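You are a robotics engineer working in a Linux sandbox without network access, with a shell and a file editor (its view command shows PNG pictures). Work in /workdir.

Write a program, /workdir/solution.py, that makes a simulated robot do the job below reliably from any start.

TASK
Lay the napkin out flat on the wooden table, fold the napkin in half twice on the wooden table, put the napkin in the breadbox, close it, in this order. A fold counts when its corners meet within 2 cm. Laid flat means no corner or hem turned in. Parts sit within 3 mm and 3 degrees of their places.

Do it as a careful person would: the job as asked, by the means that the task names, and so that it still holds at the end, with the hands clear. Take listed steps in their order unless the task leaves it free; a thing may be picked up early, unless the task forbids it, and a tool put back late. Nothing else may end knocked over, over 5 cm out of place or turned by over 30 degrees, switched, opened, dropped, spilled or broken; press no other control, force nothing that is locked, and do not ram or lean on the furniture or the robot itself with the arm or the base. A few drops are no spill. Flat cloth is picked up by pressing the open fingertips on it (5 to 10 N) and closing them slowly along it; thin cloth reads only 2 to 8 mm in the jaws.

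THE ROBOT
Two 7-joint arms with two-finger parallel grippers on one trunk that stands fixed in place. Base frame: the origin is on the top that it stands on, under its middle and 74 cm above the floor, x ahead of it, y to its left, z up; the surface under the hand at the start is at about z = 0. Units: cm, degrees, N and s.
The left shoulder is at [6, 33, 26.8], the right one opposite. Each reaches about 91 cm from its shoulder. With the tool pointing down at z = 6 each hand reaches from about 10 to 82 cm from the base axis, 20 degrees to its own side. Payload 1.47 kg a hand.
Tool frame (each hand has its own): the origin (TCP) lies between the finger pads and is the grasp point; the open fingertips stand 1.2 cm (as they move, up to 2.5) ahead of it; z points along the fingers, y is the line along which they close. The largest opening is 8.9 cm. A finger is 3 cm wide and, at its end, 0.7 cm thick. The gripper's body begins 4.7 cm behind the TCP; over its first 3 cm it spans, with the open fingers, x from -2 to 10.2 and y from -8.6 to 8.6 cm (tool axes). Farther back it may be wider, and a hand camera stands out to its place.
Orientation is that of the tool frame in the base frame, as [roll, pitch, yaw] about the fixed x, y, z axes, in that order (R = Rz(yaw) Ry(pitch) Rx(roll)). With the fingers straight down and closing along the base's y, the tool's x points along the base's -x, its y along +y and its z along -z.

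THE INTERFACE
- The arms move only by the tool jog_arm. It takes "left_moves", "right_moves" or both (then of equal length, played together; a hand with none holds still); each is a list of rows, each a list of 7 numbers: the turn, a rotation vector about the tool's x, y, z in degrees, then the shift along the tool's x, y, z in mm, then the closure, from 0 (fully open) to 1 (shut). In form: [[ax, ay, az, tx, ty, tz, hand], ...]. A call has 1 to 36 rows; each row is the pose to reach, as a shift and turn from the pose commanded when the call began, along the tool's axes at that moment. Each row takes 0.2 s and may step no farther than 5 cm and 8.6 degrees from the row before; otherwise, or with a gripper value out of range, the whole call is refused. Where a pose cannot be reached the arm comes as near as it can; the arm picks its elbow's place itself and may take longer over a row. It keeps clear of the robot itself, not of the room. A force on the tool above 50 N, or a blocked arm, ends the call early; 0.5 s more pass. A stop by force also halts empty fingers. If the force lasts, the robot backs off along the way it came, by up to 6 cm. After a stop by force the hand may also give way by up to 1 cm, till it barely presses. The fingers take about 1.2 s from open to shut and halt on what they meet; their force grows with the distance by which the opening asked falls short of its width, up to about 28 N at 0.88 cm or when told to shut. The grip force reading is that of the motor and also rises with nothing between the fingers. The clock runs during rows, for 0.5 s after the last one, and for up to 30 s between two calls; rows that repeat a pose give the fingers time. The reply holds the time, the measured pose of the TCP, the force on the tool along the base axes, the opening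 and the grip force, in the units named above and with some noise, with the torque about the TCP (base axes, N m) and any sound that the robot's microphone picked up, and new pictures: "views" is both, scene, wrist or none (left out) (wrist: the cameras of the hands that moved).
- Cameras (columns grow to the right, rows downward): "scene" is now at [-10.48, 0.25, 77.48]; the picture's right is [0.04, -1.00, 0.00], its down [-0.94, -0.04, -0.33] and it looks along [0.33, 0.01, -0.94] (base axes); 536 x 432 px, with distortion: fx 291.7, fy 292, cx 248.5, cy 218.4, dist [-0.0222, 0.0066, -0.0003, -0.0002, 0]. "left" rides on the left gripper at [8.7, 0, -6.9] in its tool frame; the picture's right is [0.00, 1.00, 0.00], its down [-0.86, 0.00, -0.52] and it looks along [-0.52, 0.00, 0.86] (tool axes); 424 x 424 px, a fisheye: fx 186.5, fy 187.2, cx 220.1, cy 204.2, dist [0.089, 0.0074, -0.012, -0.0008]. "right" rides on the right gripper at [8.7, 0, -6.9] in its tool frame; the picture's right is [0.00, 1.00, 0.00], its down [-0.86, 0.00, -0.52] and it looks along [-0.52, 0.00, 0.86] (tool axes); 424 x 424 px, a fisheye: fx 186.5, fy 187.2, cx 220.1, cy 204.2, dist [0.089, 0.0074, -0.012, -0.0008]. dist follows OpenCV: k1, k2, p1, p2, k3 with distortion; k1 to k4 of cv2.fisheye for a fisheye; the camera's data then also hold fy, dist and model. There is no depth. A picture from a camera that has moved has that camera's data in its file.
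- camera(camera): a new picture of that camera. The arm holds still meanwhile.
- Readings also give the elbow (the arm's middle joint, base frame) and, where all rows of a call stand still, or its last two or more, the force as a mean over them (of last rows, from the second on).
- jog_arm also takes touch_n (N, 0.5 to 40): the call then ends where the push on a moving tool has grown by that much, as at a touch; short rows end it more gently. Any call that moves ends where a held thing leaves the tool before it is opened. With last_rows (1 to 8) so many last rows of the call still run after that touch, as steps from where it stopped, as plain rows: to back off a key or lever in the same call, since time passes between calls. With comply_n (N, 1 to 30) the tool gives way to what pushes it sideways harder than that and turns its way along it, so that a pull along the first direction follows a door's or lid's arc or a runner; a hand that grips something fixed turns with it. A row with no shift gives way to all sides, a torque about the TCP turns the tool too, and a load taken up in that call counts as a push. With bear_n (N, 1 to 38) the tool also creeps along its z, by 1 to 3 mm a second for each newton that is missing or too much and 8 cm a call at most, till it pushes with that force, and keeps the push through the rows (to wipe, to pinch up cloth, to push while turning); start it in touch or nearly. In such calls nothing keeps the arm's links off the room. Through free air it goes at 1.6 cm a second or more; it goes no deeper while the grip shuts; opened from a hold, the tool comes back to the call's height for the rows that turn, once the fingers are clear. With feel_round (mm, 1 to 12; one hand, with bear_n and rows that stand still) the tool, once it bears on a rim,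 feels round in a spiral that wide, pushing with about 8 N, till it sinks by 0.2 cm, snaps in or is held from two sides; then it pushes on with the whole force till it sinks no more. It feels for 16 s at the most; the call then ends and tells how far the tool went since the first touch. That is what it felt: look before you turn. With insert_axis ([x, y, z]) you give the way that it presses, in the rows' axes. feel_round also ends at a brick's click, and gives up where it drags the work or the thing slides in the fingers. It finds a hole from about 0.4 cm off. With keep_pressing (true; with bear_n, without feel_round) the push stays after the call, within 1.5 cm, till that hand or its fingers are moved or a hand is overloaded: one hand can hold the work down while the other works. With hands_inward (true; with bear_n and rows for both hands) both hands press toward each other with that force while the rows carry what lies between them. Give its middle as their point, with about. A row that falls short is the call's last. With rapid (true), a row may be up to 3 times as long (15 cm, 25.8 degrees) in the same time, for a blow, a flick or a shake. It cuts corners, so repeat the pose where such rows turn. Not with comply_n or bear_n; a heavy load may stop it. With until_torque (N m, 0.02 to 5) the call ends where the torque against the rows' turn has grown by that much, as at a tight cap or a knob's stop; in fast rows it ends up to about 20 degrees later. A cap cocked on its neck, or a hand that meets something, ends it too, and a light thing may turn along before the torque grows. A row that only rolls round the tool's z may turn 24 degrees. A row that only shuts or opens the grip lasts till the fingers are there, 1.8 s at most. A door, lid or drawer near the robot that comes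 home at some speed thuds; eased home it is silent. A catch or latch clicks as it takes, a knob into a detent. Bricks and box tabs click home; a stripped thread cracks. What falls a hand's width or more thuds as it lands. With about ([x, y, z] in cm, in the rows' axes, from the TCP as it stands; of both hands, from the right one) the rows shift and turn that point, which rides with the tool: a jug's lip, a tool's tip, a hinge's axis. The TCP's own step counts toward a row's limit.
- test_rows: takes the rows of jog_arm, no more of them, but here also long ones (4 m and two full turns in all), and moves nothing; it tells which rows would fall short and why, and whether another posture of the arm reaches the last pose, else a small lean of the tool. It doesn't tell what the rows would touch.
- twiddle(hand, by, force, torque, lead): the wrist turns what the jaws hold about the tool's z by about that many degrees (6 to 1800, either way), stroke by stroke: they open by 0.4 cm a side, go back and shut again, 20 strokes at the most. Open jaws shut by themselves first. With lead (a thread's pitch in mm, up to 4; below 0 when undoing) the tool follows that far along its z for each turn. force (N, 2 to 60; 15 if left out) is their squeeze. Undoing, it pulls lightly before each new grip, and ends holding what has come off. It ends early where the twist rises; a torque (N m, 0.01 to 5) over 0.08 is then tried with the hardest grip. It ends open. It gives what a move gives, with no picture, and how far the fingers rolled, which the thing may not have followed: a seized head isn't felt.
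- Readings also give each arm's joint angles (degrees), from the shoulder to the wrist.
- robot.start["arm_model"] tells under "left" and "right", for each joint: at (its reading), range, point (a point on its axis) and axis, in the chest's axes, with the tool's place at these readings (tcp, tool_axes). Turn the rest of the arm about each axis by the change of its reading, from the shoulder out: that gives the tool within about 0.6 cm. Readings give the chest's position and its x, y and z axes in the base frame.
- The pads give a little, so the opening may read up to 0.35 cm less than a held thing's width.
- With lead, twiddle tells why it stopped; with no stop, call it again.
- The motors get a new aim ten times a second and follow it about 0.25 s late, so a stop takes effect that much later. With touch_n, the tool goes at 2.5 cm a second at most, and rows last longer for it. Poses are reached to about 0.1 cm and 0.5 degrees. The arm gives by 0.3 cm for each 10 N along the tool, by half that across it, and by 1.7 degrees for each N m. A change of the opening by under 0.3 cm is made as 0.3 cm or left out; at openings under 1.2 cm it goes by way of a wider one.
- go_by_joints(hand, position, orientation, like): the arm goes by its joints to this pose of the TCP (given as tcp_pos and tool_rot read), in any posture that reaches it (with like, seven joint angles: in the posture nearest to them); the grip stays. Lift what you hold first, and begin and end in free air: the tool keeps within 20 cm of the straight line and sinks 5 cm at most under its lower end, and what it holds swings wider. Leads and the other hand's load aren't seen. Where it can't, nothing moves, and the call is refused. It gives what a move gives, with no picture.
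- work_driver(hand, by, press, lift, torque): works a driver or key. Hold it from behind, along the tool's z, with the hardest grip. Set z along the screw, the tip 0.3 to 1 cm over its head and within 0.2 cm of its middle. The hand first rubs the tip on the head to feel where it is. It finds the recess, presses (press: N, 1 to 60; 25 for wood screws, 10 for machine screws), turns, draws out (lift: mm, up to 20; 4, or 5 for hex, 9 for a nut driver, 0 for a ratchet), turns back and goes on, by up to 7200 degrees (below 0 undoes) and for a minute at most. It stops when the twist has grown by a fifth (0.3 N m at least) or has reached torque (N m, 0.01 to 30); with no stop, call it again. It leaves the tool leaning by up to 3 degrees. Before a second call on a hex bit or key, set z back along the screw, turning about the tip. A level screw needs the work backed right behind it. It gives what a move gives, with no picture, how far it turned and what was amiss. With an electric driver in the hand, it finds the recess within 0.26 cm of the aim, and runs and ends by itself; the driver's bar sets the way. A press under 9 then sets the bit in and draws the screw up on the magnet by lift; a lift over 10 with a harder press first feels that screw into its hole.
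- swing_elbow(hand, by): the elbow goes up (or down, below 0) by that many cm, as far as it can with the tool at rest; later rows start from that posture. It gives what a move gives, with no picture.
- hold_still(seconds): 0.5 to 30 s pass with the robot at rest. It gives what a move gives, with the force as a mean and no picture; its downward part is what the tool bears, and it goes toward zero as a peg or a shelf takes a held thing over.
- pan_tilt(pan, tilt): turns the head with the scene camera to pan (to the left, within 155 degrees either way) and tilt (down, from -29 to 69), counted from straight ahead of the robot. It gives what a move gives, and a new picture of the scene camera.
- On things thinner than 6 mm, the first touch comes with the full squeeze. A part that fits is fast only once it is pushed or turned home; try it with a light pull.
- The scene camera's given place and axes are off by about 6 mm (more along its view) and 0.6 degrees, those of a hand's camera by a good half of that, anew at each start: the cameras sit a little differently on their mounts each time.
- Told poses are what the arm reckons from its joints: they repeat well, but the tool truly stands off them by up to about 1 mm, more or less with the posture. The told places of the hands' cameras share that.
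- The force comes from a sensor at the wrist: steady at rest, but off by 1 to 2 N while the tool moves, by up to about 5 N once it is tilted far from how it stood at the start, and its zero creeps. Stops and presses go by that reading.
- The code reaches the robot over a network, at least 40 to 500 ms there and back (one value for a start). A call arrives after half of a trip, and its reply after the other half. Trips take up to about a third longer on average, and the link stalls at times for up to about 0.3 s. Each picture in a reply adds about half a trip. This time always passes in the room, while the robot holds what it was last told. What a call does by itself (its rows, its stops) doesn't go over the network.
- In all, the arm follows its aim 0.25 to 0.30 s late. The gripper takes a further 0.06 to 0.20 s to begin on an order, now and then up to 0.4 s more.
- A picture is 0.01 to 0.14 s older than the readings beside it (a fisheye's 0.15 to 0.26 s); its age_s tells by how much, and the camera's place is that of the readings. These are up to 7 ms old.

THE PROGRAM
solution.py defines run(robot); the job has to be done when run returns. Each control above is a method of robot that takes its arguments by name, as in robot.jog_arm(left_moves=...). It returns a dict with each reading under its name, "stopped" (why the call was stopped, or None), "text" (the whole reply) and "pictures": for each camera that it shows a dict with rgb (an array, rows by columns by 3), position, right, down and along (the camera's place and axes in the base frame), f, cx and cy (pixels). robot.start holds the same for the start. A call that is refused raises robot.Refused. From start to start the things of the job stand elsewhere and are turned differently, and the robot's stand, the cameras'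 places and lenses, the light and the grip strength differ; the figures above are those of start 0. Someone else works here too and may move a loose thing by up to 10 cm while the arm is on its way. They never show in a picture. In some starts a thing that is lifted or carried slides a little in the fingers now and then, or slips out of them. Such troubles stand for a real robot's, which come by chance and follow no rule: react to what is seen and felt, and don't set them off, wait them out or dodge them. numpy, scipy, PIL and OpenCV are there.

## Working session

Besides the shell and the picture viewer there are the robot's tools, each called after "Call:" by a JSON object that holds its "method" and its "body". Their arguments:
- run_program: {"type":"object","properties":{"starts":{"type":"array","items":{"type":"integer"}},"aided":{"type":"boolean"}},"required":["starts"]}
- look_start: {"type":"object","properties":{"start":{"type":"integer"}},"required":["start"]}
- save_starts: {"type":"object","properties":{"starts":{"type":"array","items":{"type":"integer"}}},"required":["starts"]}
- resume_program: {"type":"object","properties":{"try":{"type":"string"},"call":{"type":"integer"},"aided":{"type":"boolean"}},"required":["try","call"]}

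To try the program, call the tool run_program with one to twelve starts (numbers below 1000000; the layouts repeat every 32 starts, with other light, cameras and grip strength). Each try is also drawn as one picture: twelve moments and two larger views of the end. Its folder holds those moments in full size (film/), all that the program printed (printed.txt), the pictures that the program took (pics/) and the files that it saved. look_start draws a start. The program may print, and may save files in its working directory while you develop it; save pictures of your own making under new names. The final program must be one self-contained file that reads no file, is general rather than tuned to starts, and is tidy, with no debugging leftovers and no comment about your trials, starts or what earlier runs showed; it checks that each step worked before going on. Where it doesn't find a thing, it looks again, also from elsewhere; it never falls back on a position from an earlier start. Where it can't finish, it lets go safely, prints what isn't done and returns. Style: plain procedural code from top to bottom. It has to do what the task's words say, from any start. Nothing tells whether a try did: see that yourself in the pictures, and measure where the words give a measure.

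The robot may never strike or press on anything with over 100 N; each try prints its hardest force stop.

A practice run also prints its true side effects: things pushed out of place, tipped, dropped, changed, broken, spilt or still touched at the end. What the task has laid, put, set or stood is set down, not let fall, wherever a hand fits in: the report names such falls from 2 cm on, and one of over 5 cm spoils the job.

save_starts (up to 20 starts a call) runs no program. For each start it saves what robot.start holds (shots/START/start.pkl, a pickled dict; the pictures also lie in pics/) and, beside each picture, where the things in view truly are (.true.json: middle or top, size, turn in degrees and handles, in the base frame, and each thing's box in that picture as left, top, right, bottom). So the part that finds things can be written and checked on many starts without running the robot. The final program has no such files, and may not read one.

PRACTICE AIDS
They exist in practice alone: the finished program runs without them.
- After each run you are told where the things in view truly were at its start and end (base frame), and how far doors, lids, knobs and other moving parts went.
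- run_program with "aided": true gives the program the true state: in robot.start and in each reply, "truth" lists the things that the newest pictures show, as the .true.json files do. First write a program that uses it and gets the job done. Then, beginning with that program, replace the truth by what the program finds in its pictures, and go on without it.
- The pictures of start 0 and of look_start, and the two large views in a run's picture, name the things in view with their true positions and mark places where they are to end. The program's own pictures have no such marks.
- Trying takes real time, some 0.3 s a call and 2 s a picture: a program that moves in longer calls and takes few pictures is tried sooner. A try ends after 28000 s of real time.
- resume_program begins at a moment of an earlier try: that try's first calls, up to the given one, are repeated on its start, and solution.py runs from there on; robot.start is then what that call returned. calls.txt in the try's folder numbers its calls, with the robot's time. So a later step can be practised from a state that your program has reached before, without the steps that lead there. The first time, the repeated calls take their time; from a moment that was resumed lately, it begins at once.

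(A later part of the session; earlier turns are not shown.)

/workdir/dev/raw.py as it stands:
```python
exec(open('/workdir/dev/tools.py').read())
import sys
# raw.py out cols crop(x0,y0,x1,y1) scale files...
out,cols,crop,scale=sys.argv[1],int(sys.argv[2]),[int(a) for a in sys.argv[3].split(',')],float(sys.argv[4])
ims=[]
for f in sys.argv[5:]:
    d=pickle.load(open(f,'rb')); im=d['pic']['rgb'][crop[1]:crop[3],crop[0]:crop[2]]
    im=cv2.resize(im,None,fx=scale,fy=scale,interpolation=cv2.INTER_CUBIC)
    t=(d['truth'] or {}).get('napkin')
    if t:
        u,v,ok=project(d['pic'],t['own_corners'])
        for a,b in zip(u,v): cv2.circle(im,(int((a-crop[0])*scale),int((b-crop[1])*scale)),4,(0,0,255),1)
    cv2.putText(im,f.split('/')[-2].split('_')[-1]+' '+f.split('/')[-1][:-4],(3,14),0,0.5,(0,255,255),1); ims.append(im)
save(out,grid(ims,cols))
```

```bash
cd /workdir/runs/047_start0; grep -vE "hem\?|press|tail" log.txt | cut -c1-230 | head -150
```

```text
[u01] call=2 t=419.7 real=4
     napkin [[19.6, 14.7, 0.1], [19.8, 48.8, 0.1], [54.1, 49.3, 0.1], [53.5, 15.6, 0.3]] 1.0 0.7 apart [33.7 33.9 34.1 34.3 47.3 48.9]
   rect {45: [53.8, 48.9], 135: [19.6, 49.3], -135: [19.6, 15.2], -45: [53.5, 15.2]} yaw 0 sides [34.2 34.1 33.9 33.7] short [ 0.5  0.7 -0.2  0.6] area 1155 dent 0.5
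   close {135: [20.0, 49.2], 45: [53.8, 49.0], -45: [53.7, 15.2], -135: [20.0, 15.2]} short [ 0.52  0.22  0.7  -0.19] diag [47.83 47.84]
     napkin [[19.6, 14.7, 0.1], [19.8, 48.8, 0.1], [54.1, 49.3, 0.1], [53.5, 15.6, 0.3]] 1.0 0.7 apart [33.7 33.9 34.1 34.3 47.3 48.9]
   spots {'left': array([36.8964206 , 47.42094683]), 'right': array([36.83215764, 16.89999623])} 89.9
[ridge] call=18 t=460.7 real=101
     left [37.1 47.6  2.6 90.4  0.6 -0.1] force=[0.3, 0.0, 7.2] moment=[-0.04, -0.18, 0.02] grip_width=0.2 elbow=[11.89, 35.8, 55.89]
     right [37.  17.   2.6 90.1  0.1 -0.1] force=[-0.4, 0.3, 7.4] moment=[0.05, -0.04, 0.02] grip_width=0.2 elbow=[20.61, -16.11, 46.48]
  == Ap call 19 w 0.2 0.2 k0 [22.1 14.8  0.1] rel0 [[0.2, 34.4, 0.0], [29.5, 35.1, 0.0], [29.2, 0.9, 0.2]] top 1.5 max 45.9
   SHORT right 0.7708168835445506 [57.4  2.5 20.  90.3  0.   0. ] [57.2  2.1 19.3 89.7  0.2  0.3] ["left joints allow a turn about the tool's z of: [270.0, -80.0]", "right joints allow a turn about the tool's z of: [240.0, -130.0]
  == Ah call 21 w 0.2 0.2 k0 [56.3  0.4  1. ] rel0 [[0.6, 33.9, 0.4], [0.6, 34.8, 0.3], [2.0, 0.9, 0.5]] top 18.4 max 34.8
  == Ad call 23 w 0.2 0.2 k0 [52.5  0.4  0.1] rel0 [[0.2, 34.2, 0.0], [0.4, 35.1, 0.0], [0.0, 0.9, 0.1]] top 2.3 max 35.1
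[Aend] call=29 t=483.7 real=230
     napkin [[52.6, 0.4, 0.1], [52.7, 34.6, 0.1], [53.0, 35.4, 0.1], [52.5, 1.3, 0.2]] 0.5 1.3 apart [ 0.9  0.9 33.3 34.1 34.2 35. ]
   rect {45: [53.1, 34.8], 135: [36.1, 34.8], -135: [35.9, 1.1], -45: [52.8, 0.7]} yaw -1 sides [17.  33.8 16.9 34.1] short [ 0.5 -0.1 -0.2  0.3] area 576 dent 0.6
   spots {'left': array([51.24423593, 17.78751807]), 'right': array([37.69662214, 17.93986467])} -0.6
[ridge] call=36 t=501.9 real=285
     left [51.4 17.7  2.9 -1.1  7.5 -0. ] force=[-0.6, 0.8, 8.6] moment=[0.02, -0.18, 0.04] grip_width=3.05 elbow=[22.61, 29.48, 51.19]
     right [ 37.9  18.1   2.7 179.5  -0.2  -0.3] force=[-0.5, -2.1, 8.6] moment=[-0.12, -0.1, -0.01] grip_width=3.05 elbow=[18.19, -13.82, 46.0]
   SHORT left 0.6053924347066102 [51.4 17.7  3.8 -1.1  7.5 -0. ] [51.1 17.7  3.3 -1.1  8.  -0.1] ["left joints allow a turn about the tool's z of: [230.0, -180.0]", "right joints allow a turn about the tool's z of: [330.0, -80.0]"
   SHORT right 0.7019971509913697 [ 37.9  18.1   3.6 179.5  -0.2  -0.3] [ 37.7  17.9   2.9 179.5  -0.2  -0.3] ["left joints allow a turn about the tool's z of: [230.0, -180.0]", "right joints allow a turn about the tool's z of: [3
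  == Bg call 40 w 8.71 8.71 k0 [52.8  1.6  0.1] rel0 [[0.5, 31.8, 0.0], [0.8, 32.6, 0.0], [-0.1, 0.9, 0.1]] top 1.9 max 32.6
[ridge] call=41 t=520.0 real=427
     left [51.1 17.6  2.9 -0.7  7.7  0. ] force=[-2.2, 0.6, 8.6] moment=[-0.08, -0.13, 0.04] grip_width=0.81 elbow=[22.49, 29.5, 51.3]
     right [ 38.   18.2   2.7 179.3  -0.8  -0.4] force=[0.5, -1.3, 9.2] moment=[0.08, -0.18, -0.02] grip_width=0.76 elbow=[18.21, -13.81, 45.99]
  == Bp call 42 w 0.81 0.76 k0 [52.9  5.2  0.1] rel0 [[0.5, 24.8, 0.0], [0.5, 25.4, 0.0], [-0.2, 0.9, 0.1]] top 3.9 max 25.4
   SHORT right 0.6452210419346565 [ 31.5  23.4  16.5 181.6   0.    0. ] [ 31.4  23.2  15.9 181.6   0.8   0.5] ["left joints allow a turn about the tool's z of: [180.0, -160.0]", "right joints allow a turn about the tool's z of: [3
  == Bh call 44 w 0.45 0.28 k0 [46.1 23.3  0.4] rel0 [[0.8, 0.8, 0.4], [1.0, 1.2, 0.4], [0.0, -0.7, 1.9]] top 17.1 max 2.6
  == Bd call 46 w 0.48 0.31 k0 [46.2 20.   0.1] rel0 [[1.3, -0.1, 0.0], [1.8, 0.2, 0.0], [0.3, -2.0, 0.0]] top 4.8 max 2.7
[Bend] call=53 t=542.2 real=574
     napkin [[46.3, 19.9, 0.1], [47.7, 19.7, 0.1], [48.4, 19.8, 0.1], [46.7, 17.9, 0.1]] 0.27 1.9 apart [0.7 1.4 2.  2.1 2.1 2.5]
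   rect {45: [47.8, 20.2], 135: [30.0, 20.4], -135: [30.4, 2.4], -45: [47.6, 3.0]} yaw 0 sides [17.8 18.1 17.2 17.2] short [0.5 0.4 0.3 0.6] area 305 dent 0.9
  == Cp call 61 w 0.39 0.28 k0 [46.3 19.8  0.1] rel0 [[1.3, -0.1, 0.0], [2.0, 0.0, 0.0], [0.3, -1.9, 0.0]] top 1.9 max 2.5
  == Cr call 63 w 0.2 0.28 k0 [45.1 10.4  0.1] rel0 [[1.3, -0.1, 0.0], [2.0, 0.1, 0.0], [0.5, -1.9, 0.1]] top 7.1 max 2.5
  == Cd call 65 w 0.2 0.25 k0 [45.6 -6.3  0.7] rel0 [[1.1, 0.7, 0.0], [1.6, 0.9, 0.0], [0.6, -1.7, 0.0]] top 2.2 max 2.8
     napkin [[45.7, -6.1, 0.7], [46.7, -5.4, 0.7], [47.2, -5.2, 0.7], [46.2, -7.8, 0.7]] 0.27 2.3 apart [0.5 1.2 1.7 1.8 2.5 2.8]
     true breadbox [38.3, -14.1, 2.5] 90.0 0 [0.0, 5.0]
     true breadbox lid [39.2, 66.9, 2.1] 90.0 0 [0.0, 4.2]
   rect {45: [47.0, -5.0], 135: [29.1, -4.6], -135: [29.4, -23.4], -45: [47.0, -23.4]} yaw 0 sides [17.9 18.8 17.6 18.4] short [0.5 0.1 0.4 0.4] area 327 dent 0.3
   measure box 0.6 [ 38.2 -14.    0. ] [ 38.27 -14.07  -0.22   5.01  -0.42  -0.1 ]
     true breadbox [38.3, -14.1, 2.5] 90.0 0 [0.0, 5.0]
     true breadbox lid [39.2, 66.9, 2.1] 90.0 0 [0.0, 4.2]
   measure lid 0.56 [39.3 66.9  1. ] [39.21 67.05 -0.21  1.31 -0.3   0.02]
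     true breadbox [38.3, -14.1, 2.5] 90.0 0 [0.0, 5.0]
     true breadbox lid [39.2, 66.9, 2.1] 90.0 0 [0.0, 4.2]
[knob] call=78 t=594.0 real=763
     left [39.2 67.   4.  -0.4 -0.3  0.3] force=[-0.8, 0.2, -0.4] moment=[-0.02, -0.13, 0.01] grip_width=0.0 elbow=[18.2, 41.21, 52.7]
   TROUBLE: the knob was missed
[last] call=83 t=603.1 real=776
     napkin [[45.7, -6.1, 0.7], [46.7, -5.4, 0.7], [47.2, -5.2, 0.7], [46.2, -7.8, 0.7]] 0.27 2.3 apart [0.5 1.2 1.7 1.8 2.5 2.8]
[u02] call=85 t=604.8 real=780
     napkin [[45.7, -6.1, 0.7], [46.7, -5.4, 0.7], [47.2, -5.2, 0.7], [46.2, -7.8, 0.7]] 0.27 2.3 apart [0.5 1.2 1.7 1.8 2.5 2.8]
   rect {45: [47.0, -6.4], 135: [28.8, -6.4], -135: [29.0, -25.4], -45: [46.8, -25.2]} yaw 0 sides [18.2 19.  17.8 18.8] short [0.3 0.5 0.5 0.8] area 338 dent 0.6
-> drape [46.7 -6.6] 41
[pinch] call=91 t=618.4 real=844
     left [ 42.7 -10.3   3.4 -49.2  -0.5  -0.5] force=[1.3, 1.7, 7.6] moment=[0.03, -0.1, 0.0] grip_width=0.28 elbow=[23.49, 20.91, 47.58]
     napkin [[43.5, -8.6, 0.7], [44.1, -8.0, 1.0], [44.0, -8.1, 1.1], [44.5, -9.8, 0.6]] 0.25 2.7 apart [0.2 0.8 0.9 1.6 1.8 1.9]
   STOPPED: stopped in row 3 (right hand): the force on the tool passed its limit at 50 N (the readings are from after the stop); the commanded pose is now the measured one ('left', array([ 42., -10.,   8., -49.,  -0.,  -1.]), [21
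[lost] call=93 t=620.3 real=864
     left [ 42.5 -10.2   7.7 -49.3  -0.3  -0.7] force=[0.0, 1.3, -0.7] moment=[-0.17, -0.02, 0.0] grip_width=0.25 elbow=[21.99, 22.07, 49.4]
   TROUBLE: the napkin was lost or a hand was stopped
   STOPPED: stopped in row 4 (right hand): the force on the tool passed its limit at 50 N (the readings are from after the stop); the commanded pose is now the measured one ('left', array([ 43., -10.,  16., -49.,  -1.,  -0.]), [19
[lost] call=97 t=626.7 real=909
     left [ 43.  -10.1  15.8 -49.   -1.1  -0.1] force=[0.1, 0.8, 3.5] moment=[-0.15, -0.06, -0.01] grip_width=0.25 elbow=[19.51, 23.7, 51.6]
   SHORT left 0.694046107978426 [ 43.  -10.1  15.8 -49.   -1.1  -0.1] [ 42.7  -9.9  15.2 -49.   -0.8  -0.7] ["left joints allow a turn about the tool's z of: [210.0, -180.0]", "right joints allow a turn about the tool's z of: [150
[u03] call=100 t=631.0 real=928
     napkin [[44.8, -7.1, 1.2], [45.2, -4.8, 0.6], [47.9, -3.0, 1.5], [45.1, -8.8, 1.0]] 0.25 5.8 apart [1.7 2.4 3.4 4.  5.1 6.5]
   rect {45: [49.3, -6.6], 135: [28.8, -7.8], -135: [28.8, -21.4], -45: [48.8, -21.0]} yaw 0 sides [20.6 13.6 20.  14.4] short [0.8 0.5 0.9 1. ] area 280 dent 1.8
-> drape [28.7 -8.6] 135
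   SHORT left 1.9134429553189665 [ 31.2 -11.1  11.   45.3   0.    0. ] [32.3 -9.7 11.8 43.8  0.3  1.1] ['left hand out of reach, approached as far as the arm can: row 8 (row 8: the arm would meet the other arm; short by 1.8 cm and
   swing refused left [ 31.2 -11.1  11.   45.3   0.    0. ] it found no way there; nothing moved
   SHORT left 1.8877363502584945 [ 31.2 -11.1  11.   45.3   0.    0. ] [32.3 -9.7 11.8 43.8  0.4  1.3] ['left hand out of reach, approached as far as the arm can: row 1 (row 1: the arm would meet the other arm; short by 1.9 cm and
   TROUBLE: the left hand can't get to [ 31. -11.  11.]
[u04] call=105 t=639.5 real=943
     napkin [[44.8, -7.1, 1.2], [45.2, -4.8, 0.6], [47.9, -3.0, 1.5], [45.1, -8.8, 1.0]] 0.25 5.8 apart [1.7 2.4 3.4 4.  5.1 6.5]
   rect {45: [49.2, -6.4], 135: [28.8, -7.7], -135: [28.8, -21.3], -45: [48.2, -21.8]} yaw 0 sides [20.4 13.6 19.4 15.4] short [0.7 0.6 1.  1.3] area 285 dent 1.3
-> drape [28.5 -8.9] 141
   SHORT left 1.7932182706187032 [ 31.2 -11.1  11.   50.6   0.    0. ] [32.1 -9.7 11.7 48.5  0.2  0.5] ['left hand out of reach, approached as far as the arm can: row 8 (row 8: the arm would meet the other arm; short by 1.7 cm and
   swing refused left [ 31.2 -11.1  11.   50.6   0.    0. ] it found no way there; nothing moved
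   SHORT left 1.7797063781520084 [ 31.2 -11.1  11.   50.6   0.    0. ] [32.1 -9.7 11.7 48.5  0.2  0.6] ['left hand out of reach, approached as far as the arm can: row 1 (row 1: the arm would meet the other arm; short by 1.8 cm and
   TROUBLE: the left hand can't get to [ 31. -11.  11.]
[u05] call=110 t=648.0 real=958
     napkin [[44.8, -7.1, 1.2], [45.2, -4.8, 0.6], [47.9, -3.0, 1.5], [45.1, -8.8, 1.0]] 0.25 5.8 apart [1.7 2.4 3.4 4.  5.1 6.5]
   rect {45: [49.3, -6.4], 135: [28.8, -7.7], -135: [28.8, -21.4], -45: [48.2, -22.0]} yaw 0 sides [20.5 13.7 19.4 15.6] short [0.9 0.5 1.  1.2] area 286 dent 1.3
-> drape [28.7 -8.5] 135
   SHORT left 1.684002652226837 [ 31.2 -11.   11.   45.2   0.    0. ] [31.9 -9.6 11.7 43.5  0.2  0.6] ['left hand out of reach, approached as far as the arm can: row 8 (row 8: the arm would meet the other arm; short by 1.6 cm and 
   swing refused left [ 31.2 -11.   11.   45.2   0.    0. ] it found no way there; nothing moved
   SHORT left 1.5993482391688767 [ 31.2 -11.   11.   45.2   0.    0. ] [31.9 -9.7 11.7 43.4 -0.   0.9] ['left hand out of reach, approached as far as the arm can: row 1 (row 1: the arm would meet the other arm; short by 1.7 cm and
   TROUBLE: the left hand can't get to [ 31. -11.  11.]
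[u06] call=116 t=658.3 real=975
     napkin [[44.8, -7.1, 1.2], [45.2, -4.8, 0.6], [47.9, -3.0, 1.5], [45.1, -8.8, 1.0]] 0.25 5.8 apart [1.7 2.4 3.4 4.  5.1 6.5]
   rect {45: [49.2, -6.7], 135: [28.8, -7.8], -135: [28.8, -21.5], -45: [48.8, -21.1]} yaw 0 sides [20.4 13.7 20.  14.4] short [0.5 0.5 1.  1.1] area 280 dent 1.9
-> drape [28.7 -8.7] 136
   SHORT left 1.6351116737020668 [ 31.2 -11.1  11.   45.8   0.    0. ] [32.  -9.8 11.5 43.9  0.   0.6] ['left hand out of reach, approached as far as the arm can: row 8 (row 8: the arm would meet the other arm; short by 1.6 cm and
   swing refused left [ 31.2 -11.1  11.   45.8   0.    0. ] it found no way there; nothing moved
   SHORT left 1.6132197751658344 [ 31.2 -11.1  11.   45.8   0.    0. ] [31.9 -9.8 11.5 43.8  0.   0.7] ['left hand out of reach, approached as far as the arm can: row 1 (row 1: the arm would meet the other arm; short by 1.6 cm and
   TROUBLE: the left hand can't get to [ 31. -11.  11.]
[u07] call=121 t=666.5 real=988
     napkin [[44.8, -7.1, 1.2], [45.2, -4.8, 0.6], [47.9, -3.0, 1.5], [45.1, -8.8, 1.0]] 0.25 5.8 apart [1.7 2.4 3.4 4.  5.1 6.5]
   rect {45: [49.2, -6.4], 135: [28.7, -7.8], -135: [28.8, -21.3], -45: [48.3, -21.8]} yaw 0 sides [20.5 13.6 19.5 15.4] short [0.8 0.5 1.  1.4] area 284 dent 1.5
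-> drape [ 46.6 -21.5] -46
[pinch] call=128 t=683.5 real=1053
     left [  42.9  -17.8    3.3 -135.8    0.8   -0.9] force=[0.6, 0.4, 7.6] moment=[0.01, 0.0, 0.0] grip_width=0.28 elbow=[30.81, 21.01, 38.22]
     napkin [[45.0, -7.3, 1.3], [45.3, -4.8, 0.6], [48.2, -3.3, 0.7], [45.3, -9.0, 1.0]] 0.23 5.7 apart [1.8 2.6 3.3 4.2 5.2 6.4]
   STOPPED: stopped in row 7 (right hand): the force on the tool passed its limit at 50 N (the readings are from after the stop); the commanded pose is now the measured one ('left', array([  42.,  -14.,   19., -134.,    1.,   -2.]
[lost] call=130 t=686.0 real=1082
     left [  41.5  -14.4   19.4 -134.5    1.4   -1.9] force=[-0.3, 1.0, -0.4] moment=[-0.15, -0.06, 0.0] grip_width=0.25 elbow=[27.5, 24.9, 45.71]
   TROUBLE: the napkin was lost or a hand was stopped
   STOPPED: stopped in row 3 (left hand): the force on the tool passed its limit at 68 N (the readings are from after the stop) (hand on the other arm); the commanded pose is now the measured one ('right', array([ 32., -22.,  21.,
   SHORT right 1.6128146061944069 [ 32.  -17.7  20.  -45.    0.    0. ] [ 31.4 -18.9  19.1 -48.9   0.5  -3.5] ["right joints allow a turn about the tool's z of: [150.0, -310.0]", 'stops so far: 4, the hardest at 68 N']
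   swing refused right [ 32.  -17.7  20.  -45.    0.    0. ] it found no way there; nothing moved
   SHORT right 1.51020128972791 [ 32.  -17.7  20.  -45.    0.    0. ] [ 31.4 -18.6  19.  -48.    1.1  -2.3] ['right hand out of reach, approached as far as the arm can: row 1 (row 1: the arm would meet the other arm; short by 0.6 
   STOPPED: stopped in row 1 (right hand): the force on the tool passed its limit at 50 N (the readings are from after the stop) (hand on the other arm); the commanded pose is now the measured one ('left', array([  41.,  -15.,   2
   swing stopped stopped (left hand): the force on the tool passed its limit at 60 N (the readings are from after the stop) (hand on the other arm); the commanded pose is now the measured one
   STOPPED: stopped in row 6 (left hand): the force on the tool passed its limit at 63 N (the readings are from after the stop) (hand on the other arm); the commanded pose is now the measured one ('left', array([ 39.,  -1.,  23., 
   swing refused left [37.  18.3 27.   0.   0.   0. ] it found no way there; nothing moved
   SHORT left 1.2552415002090294 [37.  18.3 27.  -0.   0.   0. ] [36.4 17.3 27.5 -0.2 -0.3 -0.5] ["left joints allow a turn about the tool's z of: [210.0, -190.0]", 'stops so far: 7, the hardest at 68 N']
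[u08] call=141 t=703.0 real=1149
     napkin [[48.5, -15.6, 0.7], [47.5, -13.6, 0.7], [49.4, -12.4, 0.7], [46.3, -18.7, 0.8]] 0.16 7.9 apart [2.2 2.2 3.3 3.8 5.2 7. ]
   rect {45: [51.2, -8.4], 135: [39.3, -5.0], -135: [32.9, -28.4], -45: [43.1, -31.3]} yaw -16 sides [12.4 24.2 10.6 24.3] short [2.2 1.1 1.8 1.7] area 247 dent 3.9
-> drape [38.5 -6.8] 129
   SHORT left 1.0817775228164377 [40.7 -9.5 11.  39.5  0.   0. ] [41.  -8.6 11.4 38.7  0.1 -0.4] ['left hand out of reach, approached as far as the arm can: row 8 (row 8: the arm would meet the other arm; short by 1.0 cm and 1.0 d
   SHORT left 3.59555119252903 [40.7 -9.5  7.5 39.5  0.   0. ] [41.  -8.7 11.  38.7 -0.  -0.3] ['left hand out of reach, approached as far as the arm can: row 1 (row 1: the arm would meet the other arm; short by 1.5 cm and 0.0 deg
   SHORT left 7.232677952416299 [40.7 -9.5  3.8 39.5  0.   0. ] [40.9 -8.7 11.  38.7 -0.  -0.3] ['left hand out of reach, approached as far as the arm can: row 1 (row 1: the arm would meet the other arm; short by 0.9 cm and 0.0 de
[short] call=144 t=708.3 real=1157
     left [40.9 -8.7 11.  38.7 -0.  -0.3] force=[-0.3, 0.6, -0.4] moment=[-0.08, -0.06, 0.0] grip_width=4.56 elbow=[22.81, 26.19, 50.41]
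   TROUBLE: a hand could not get down to the napkin
   SHORT right 0.9286606669961858 [ 32.  -17.7  20.  -45.    0.    0. ] [ 31.6 -16.8  20.2 -41.   -1.7   1.1] ["right joints allow a turn about the tool's z of: [150.0, -320.0]", 'stops so far: 7, the hardest at 68 N']
   swing refused left [37.  18.3 27.   0.   0.   0. ] it found no way there; nothing moved
   STOPPED: stopped in row 3 (right hand): the force on the tool passed its limit at 66 N (the readings are from after the stop) (hand on the other arm); the commanded pose is now the measured one ('left', array([41., -7., 15., 40
   SHORT left 1.0256839389150887 [37.  18.3 27.  -0.   0.   0. ] [37.4 18.6 26.1 -1.1 -0.8  1.9] ["left joints allow a turn about the tool's z of: [200.0, -220.0]", 'stops so far: 8, the hardest at 68 N']
[u09] call=150 t=717.6 real=1173
     napkin [[48.5, -15.6, 0.7], [47.5, -13.6, 0.7], [49.4, -12.4, 0.7], [46.3, -18.7, 0.8]] 0.16 7.9 apart [2.2 2.2 3.3 3.8 5.2 7. ]
   rect {45: [51.2, -8.4], 135: [39.3, -5.0], -135: [32.7, -28.6], -45: [42.8, -31.7]} yaw -16 sides [12.4 24.5 10.6 24.7] short [1.7 1.3 1.9 1.8] area 251 dent 4.1
-> drape [38.3 -7.3] 133
   SHORT left 3.4316073333598442 [40.7 -9.9  7.5 43.4  0.   0. ] [40.7 -9.8 10.9 43.   0.2 -0.1] ['left hand out of reach, approached as far as the arm can: row 1 (row 1: the arm would meet the other arm; short by 3.4 cm and 1.0 d
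   SHORT left 7.130773372529031 [40.7 -9.9  3.8 43.4  0.   0. ] [40.7 -9.8 10.9 43.   0.2 -0.1] ['left hand out of reach, approached as far as the arm can: row 1 (row 1: the arm would meet the other arm; short by 0.9 cm and 0.0 de
[short] call=153 t=723.2 real=1179
     left [40.7 -9.8 10.9 43.   0.2 -0.1] force=[1.6, 1.9, -0.3] moment=[-0.2, 0.16, -0.03] grip_width=4.65 elbow=[22.7, 25.42, 50.2]
   TROUBLE: a hand could not get down to the napkin
   SHORT right 0.6608114988801758 [ 32.  -17.9  20.  -45.    0.    0. ] [ 31.4 -17.7  19.7 -42.7  -0.3   1.2] ["right joints allow a turn about the tool's z of: [150.0, -320.0]", 'stops so far: 8, the hardest at 68 N']
   swing stopped stopped (right hand): the force on the tool passed its limit at 59 N (the readings are from after the stop) (hand on the other arm); the commanded pose is now the measured one
[u10] call=159 t=732.0 real=1192
     napkin [[48.5, -15.6, 0.7], [47.5, -13.6, 0.7], [49.4, -12.4, 0.7], [46.3, -18.7, 0.8]] 0.16 7.9 apart [2.2 2.2 3.3 3.8 5.2 7. ]
   rect {45: [51.2, -8.4], 135: [39.3, -4.9], -135: [32.7, -28.2], -45: [42.9, -31.2]} yaw -17 sides [12.4 24.2 10.7 24.3] short [1.6 1.3 1.8 1.7] area 249 dent 4.0
-> drape [38.5 -6.7] 128
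   SHORT left 2.7822576564343993 [40.7 -9.5  7.5 38.5  0.   0. ] [40.7 -9.6 10.3 38.3  0.3  0.3] ['left hand out of reach, approached as far as the arm can: row 1 (row 1: the arm would meet the other arm; short by 2.7 cm and 0.0 d
   SHORT left 6.4808037743630695 [40.7 -9.5  3.8 38.5  0.   0. ] [40.7 -9.6 10.3 38.3  0.3  0.3] ['left hand out of reach, approached as far as the arm can: row 1 (row 1: the arm would meet the other arm; short by 0.9 cm and 0.0 d
[short] call=162 t=737.3 real=1199
```

```bash
cd /workdir; R=runs/047_start0; python dev/raw.py /tmp/a.png 4 60,60,380,340 1.4 $R/k029_Aend.pkl $R/k040_Bg.pkl $R/k042_Bp.pkl $R/k044_Bh.pkl $R/k046_Bd.pkl $R/k053_Bend.pkl $R/k063_Cr.pkl $R/k0*_Cend.pkl; grep -E "==|ridge|left \[|right \[" runs/042_start0/log.txt | cut -c1-200
```

```text
  == Bg call 11 gap 13.12 w 6.27 6.24 k0 [19.6 22.   0.1] rel0 [[31.8, 0.7, 0.0], [32.7, 0.7, 0.0], [0.7, -0.2, 0.0]] d12 [0.9 0.  0. ] top 2.2 max 32.7
  == Bg1 call 14 gap 13.58 w 8.57 8.57 k0 [19.5 21.9  0.2] rel0 [[31.6, 0.7, -0.1], [32.5, 0.6, -0.1], [0.8, -0.2, -0.1]] d12 [ 0.9 -0.1  0. ] top 2.2 max 32.5
  == Bg2 call 19 gap 13.22 w 3.89 4.0 k0 [22.  22.2  0.1] rel0 [[27.1, 0.4, 0.1], [28.0, 0.4, 0.0], [0.8, -0.2, 0.0]] d12 [ 0.9  0.  -0.1] top 3.9 max 28.0
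  == Bg3 call 21 gap 13.28 w 1.68 1.65 k0 [23.2 22.1  0.1] rel0 [[24.8, 0.4, 0.1], [25.7, 0.4, 0.0], [0.5, -0.2, 0.0]] d12 [ 0.9  0.  -0.1] top 4.8 max 25.7
  == Bp call 23 gap 13.16 w 0.76 0.39 k0 [23.9 22.1  0.1] rel0 [[23.5, 0.2, 0.1], [24.5, 0.3, 0.0], [0.4, -0.2, 0.0]] d12 [ 1.   0.1 -0.1] top 4.8 max 24.5
  == Bh call 26 gap 13.59 w 0.48 0.36 k0 [56.6 21.5  1.6] rel0 [[0.7, -0.2, 0.3], [0.4, -0.1, -1.3], [0.1, -0.5, 0.3]] d12 [-0.3  0.1 -1.6] top 17.8 max 1.7
  == Bd call 28 gap 13.39 w 0.45 0.36 k0 [50.6 21.4  0.1] rel0 [[-0.1, 0.2, 0.3], [1.2, 0.5, 0.0], [-0.3, -0.1, 0.1]] d12 [ 1.3  0.3 -0.3] top 5.5 max 1.6
  == Br call 31 gap 13.35 w 1.85 1.76 k0 [48.5 22.2  0.1] rel0 [[0.1, 0.1, 0.2], [1.2, 0.5, 0.0], [-0.3, -0.1, 0.1]] d12 [ 1.1  0.4 -0.2] top 2.2 max 1.6
```

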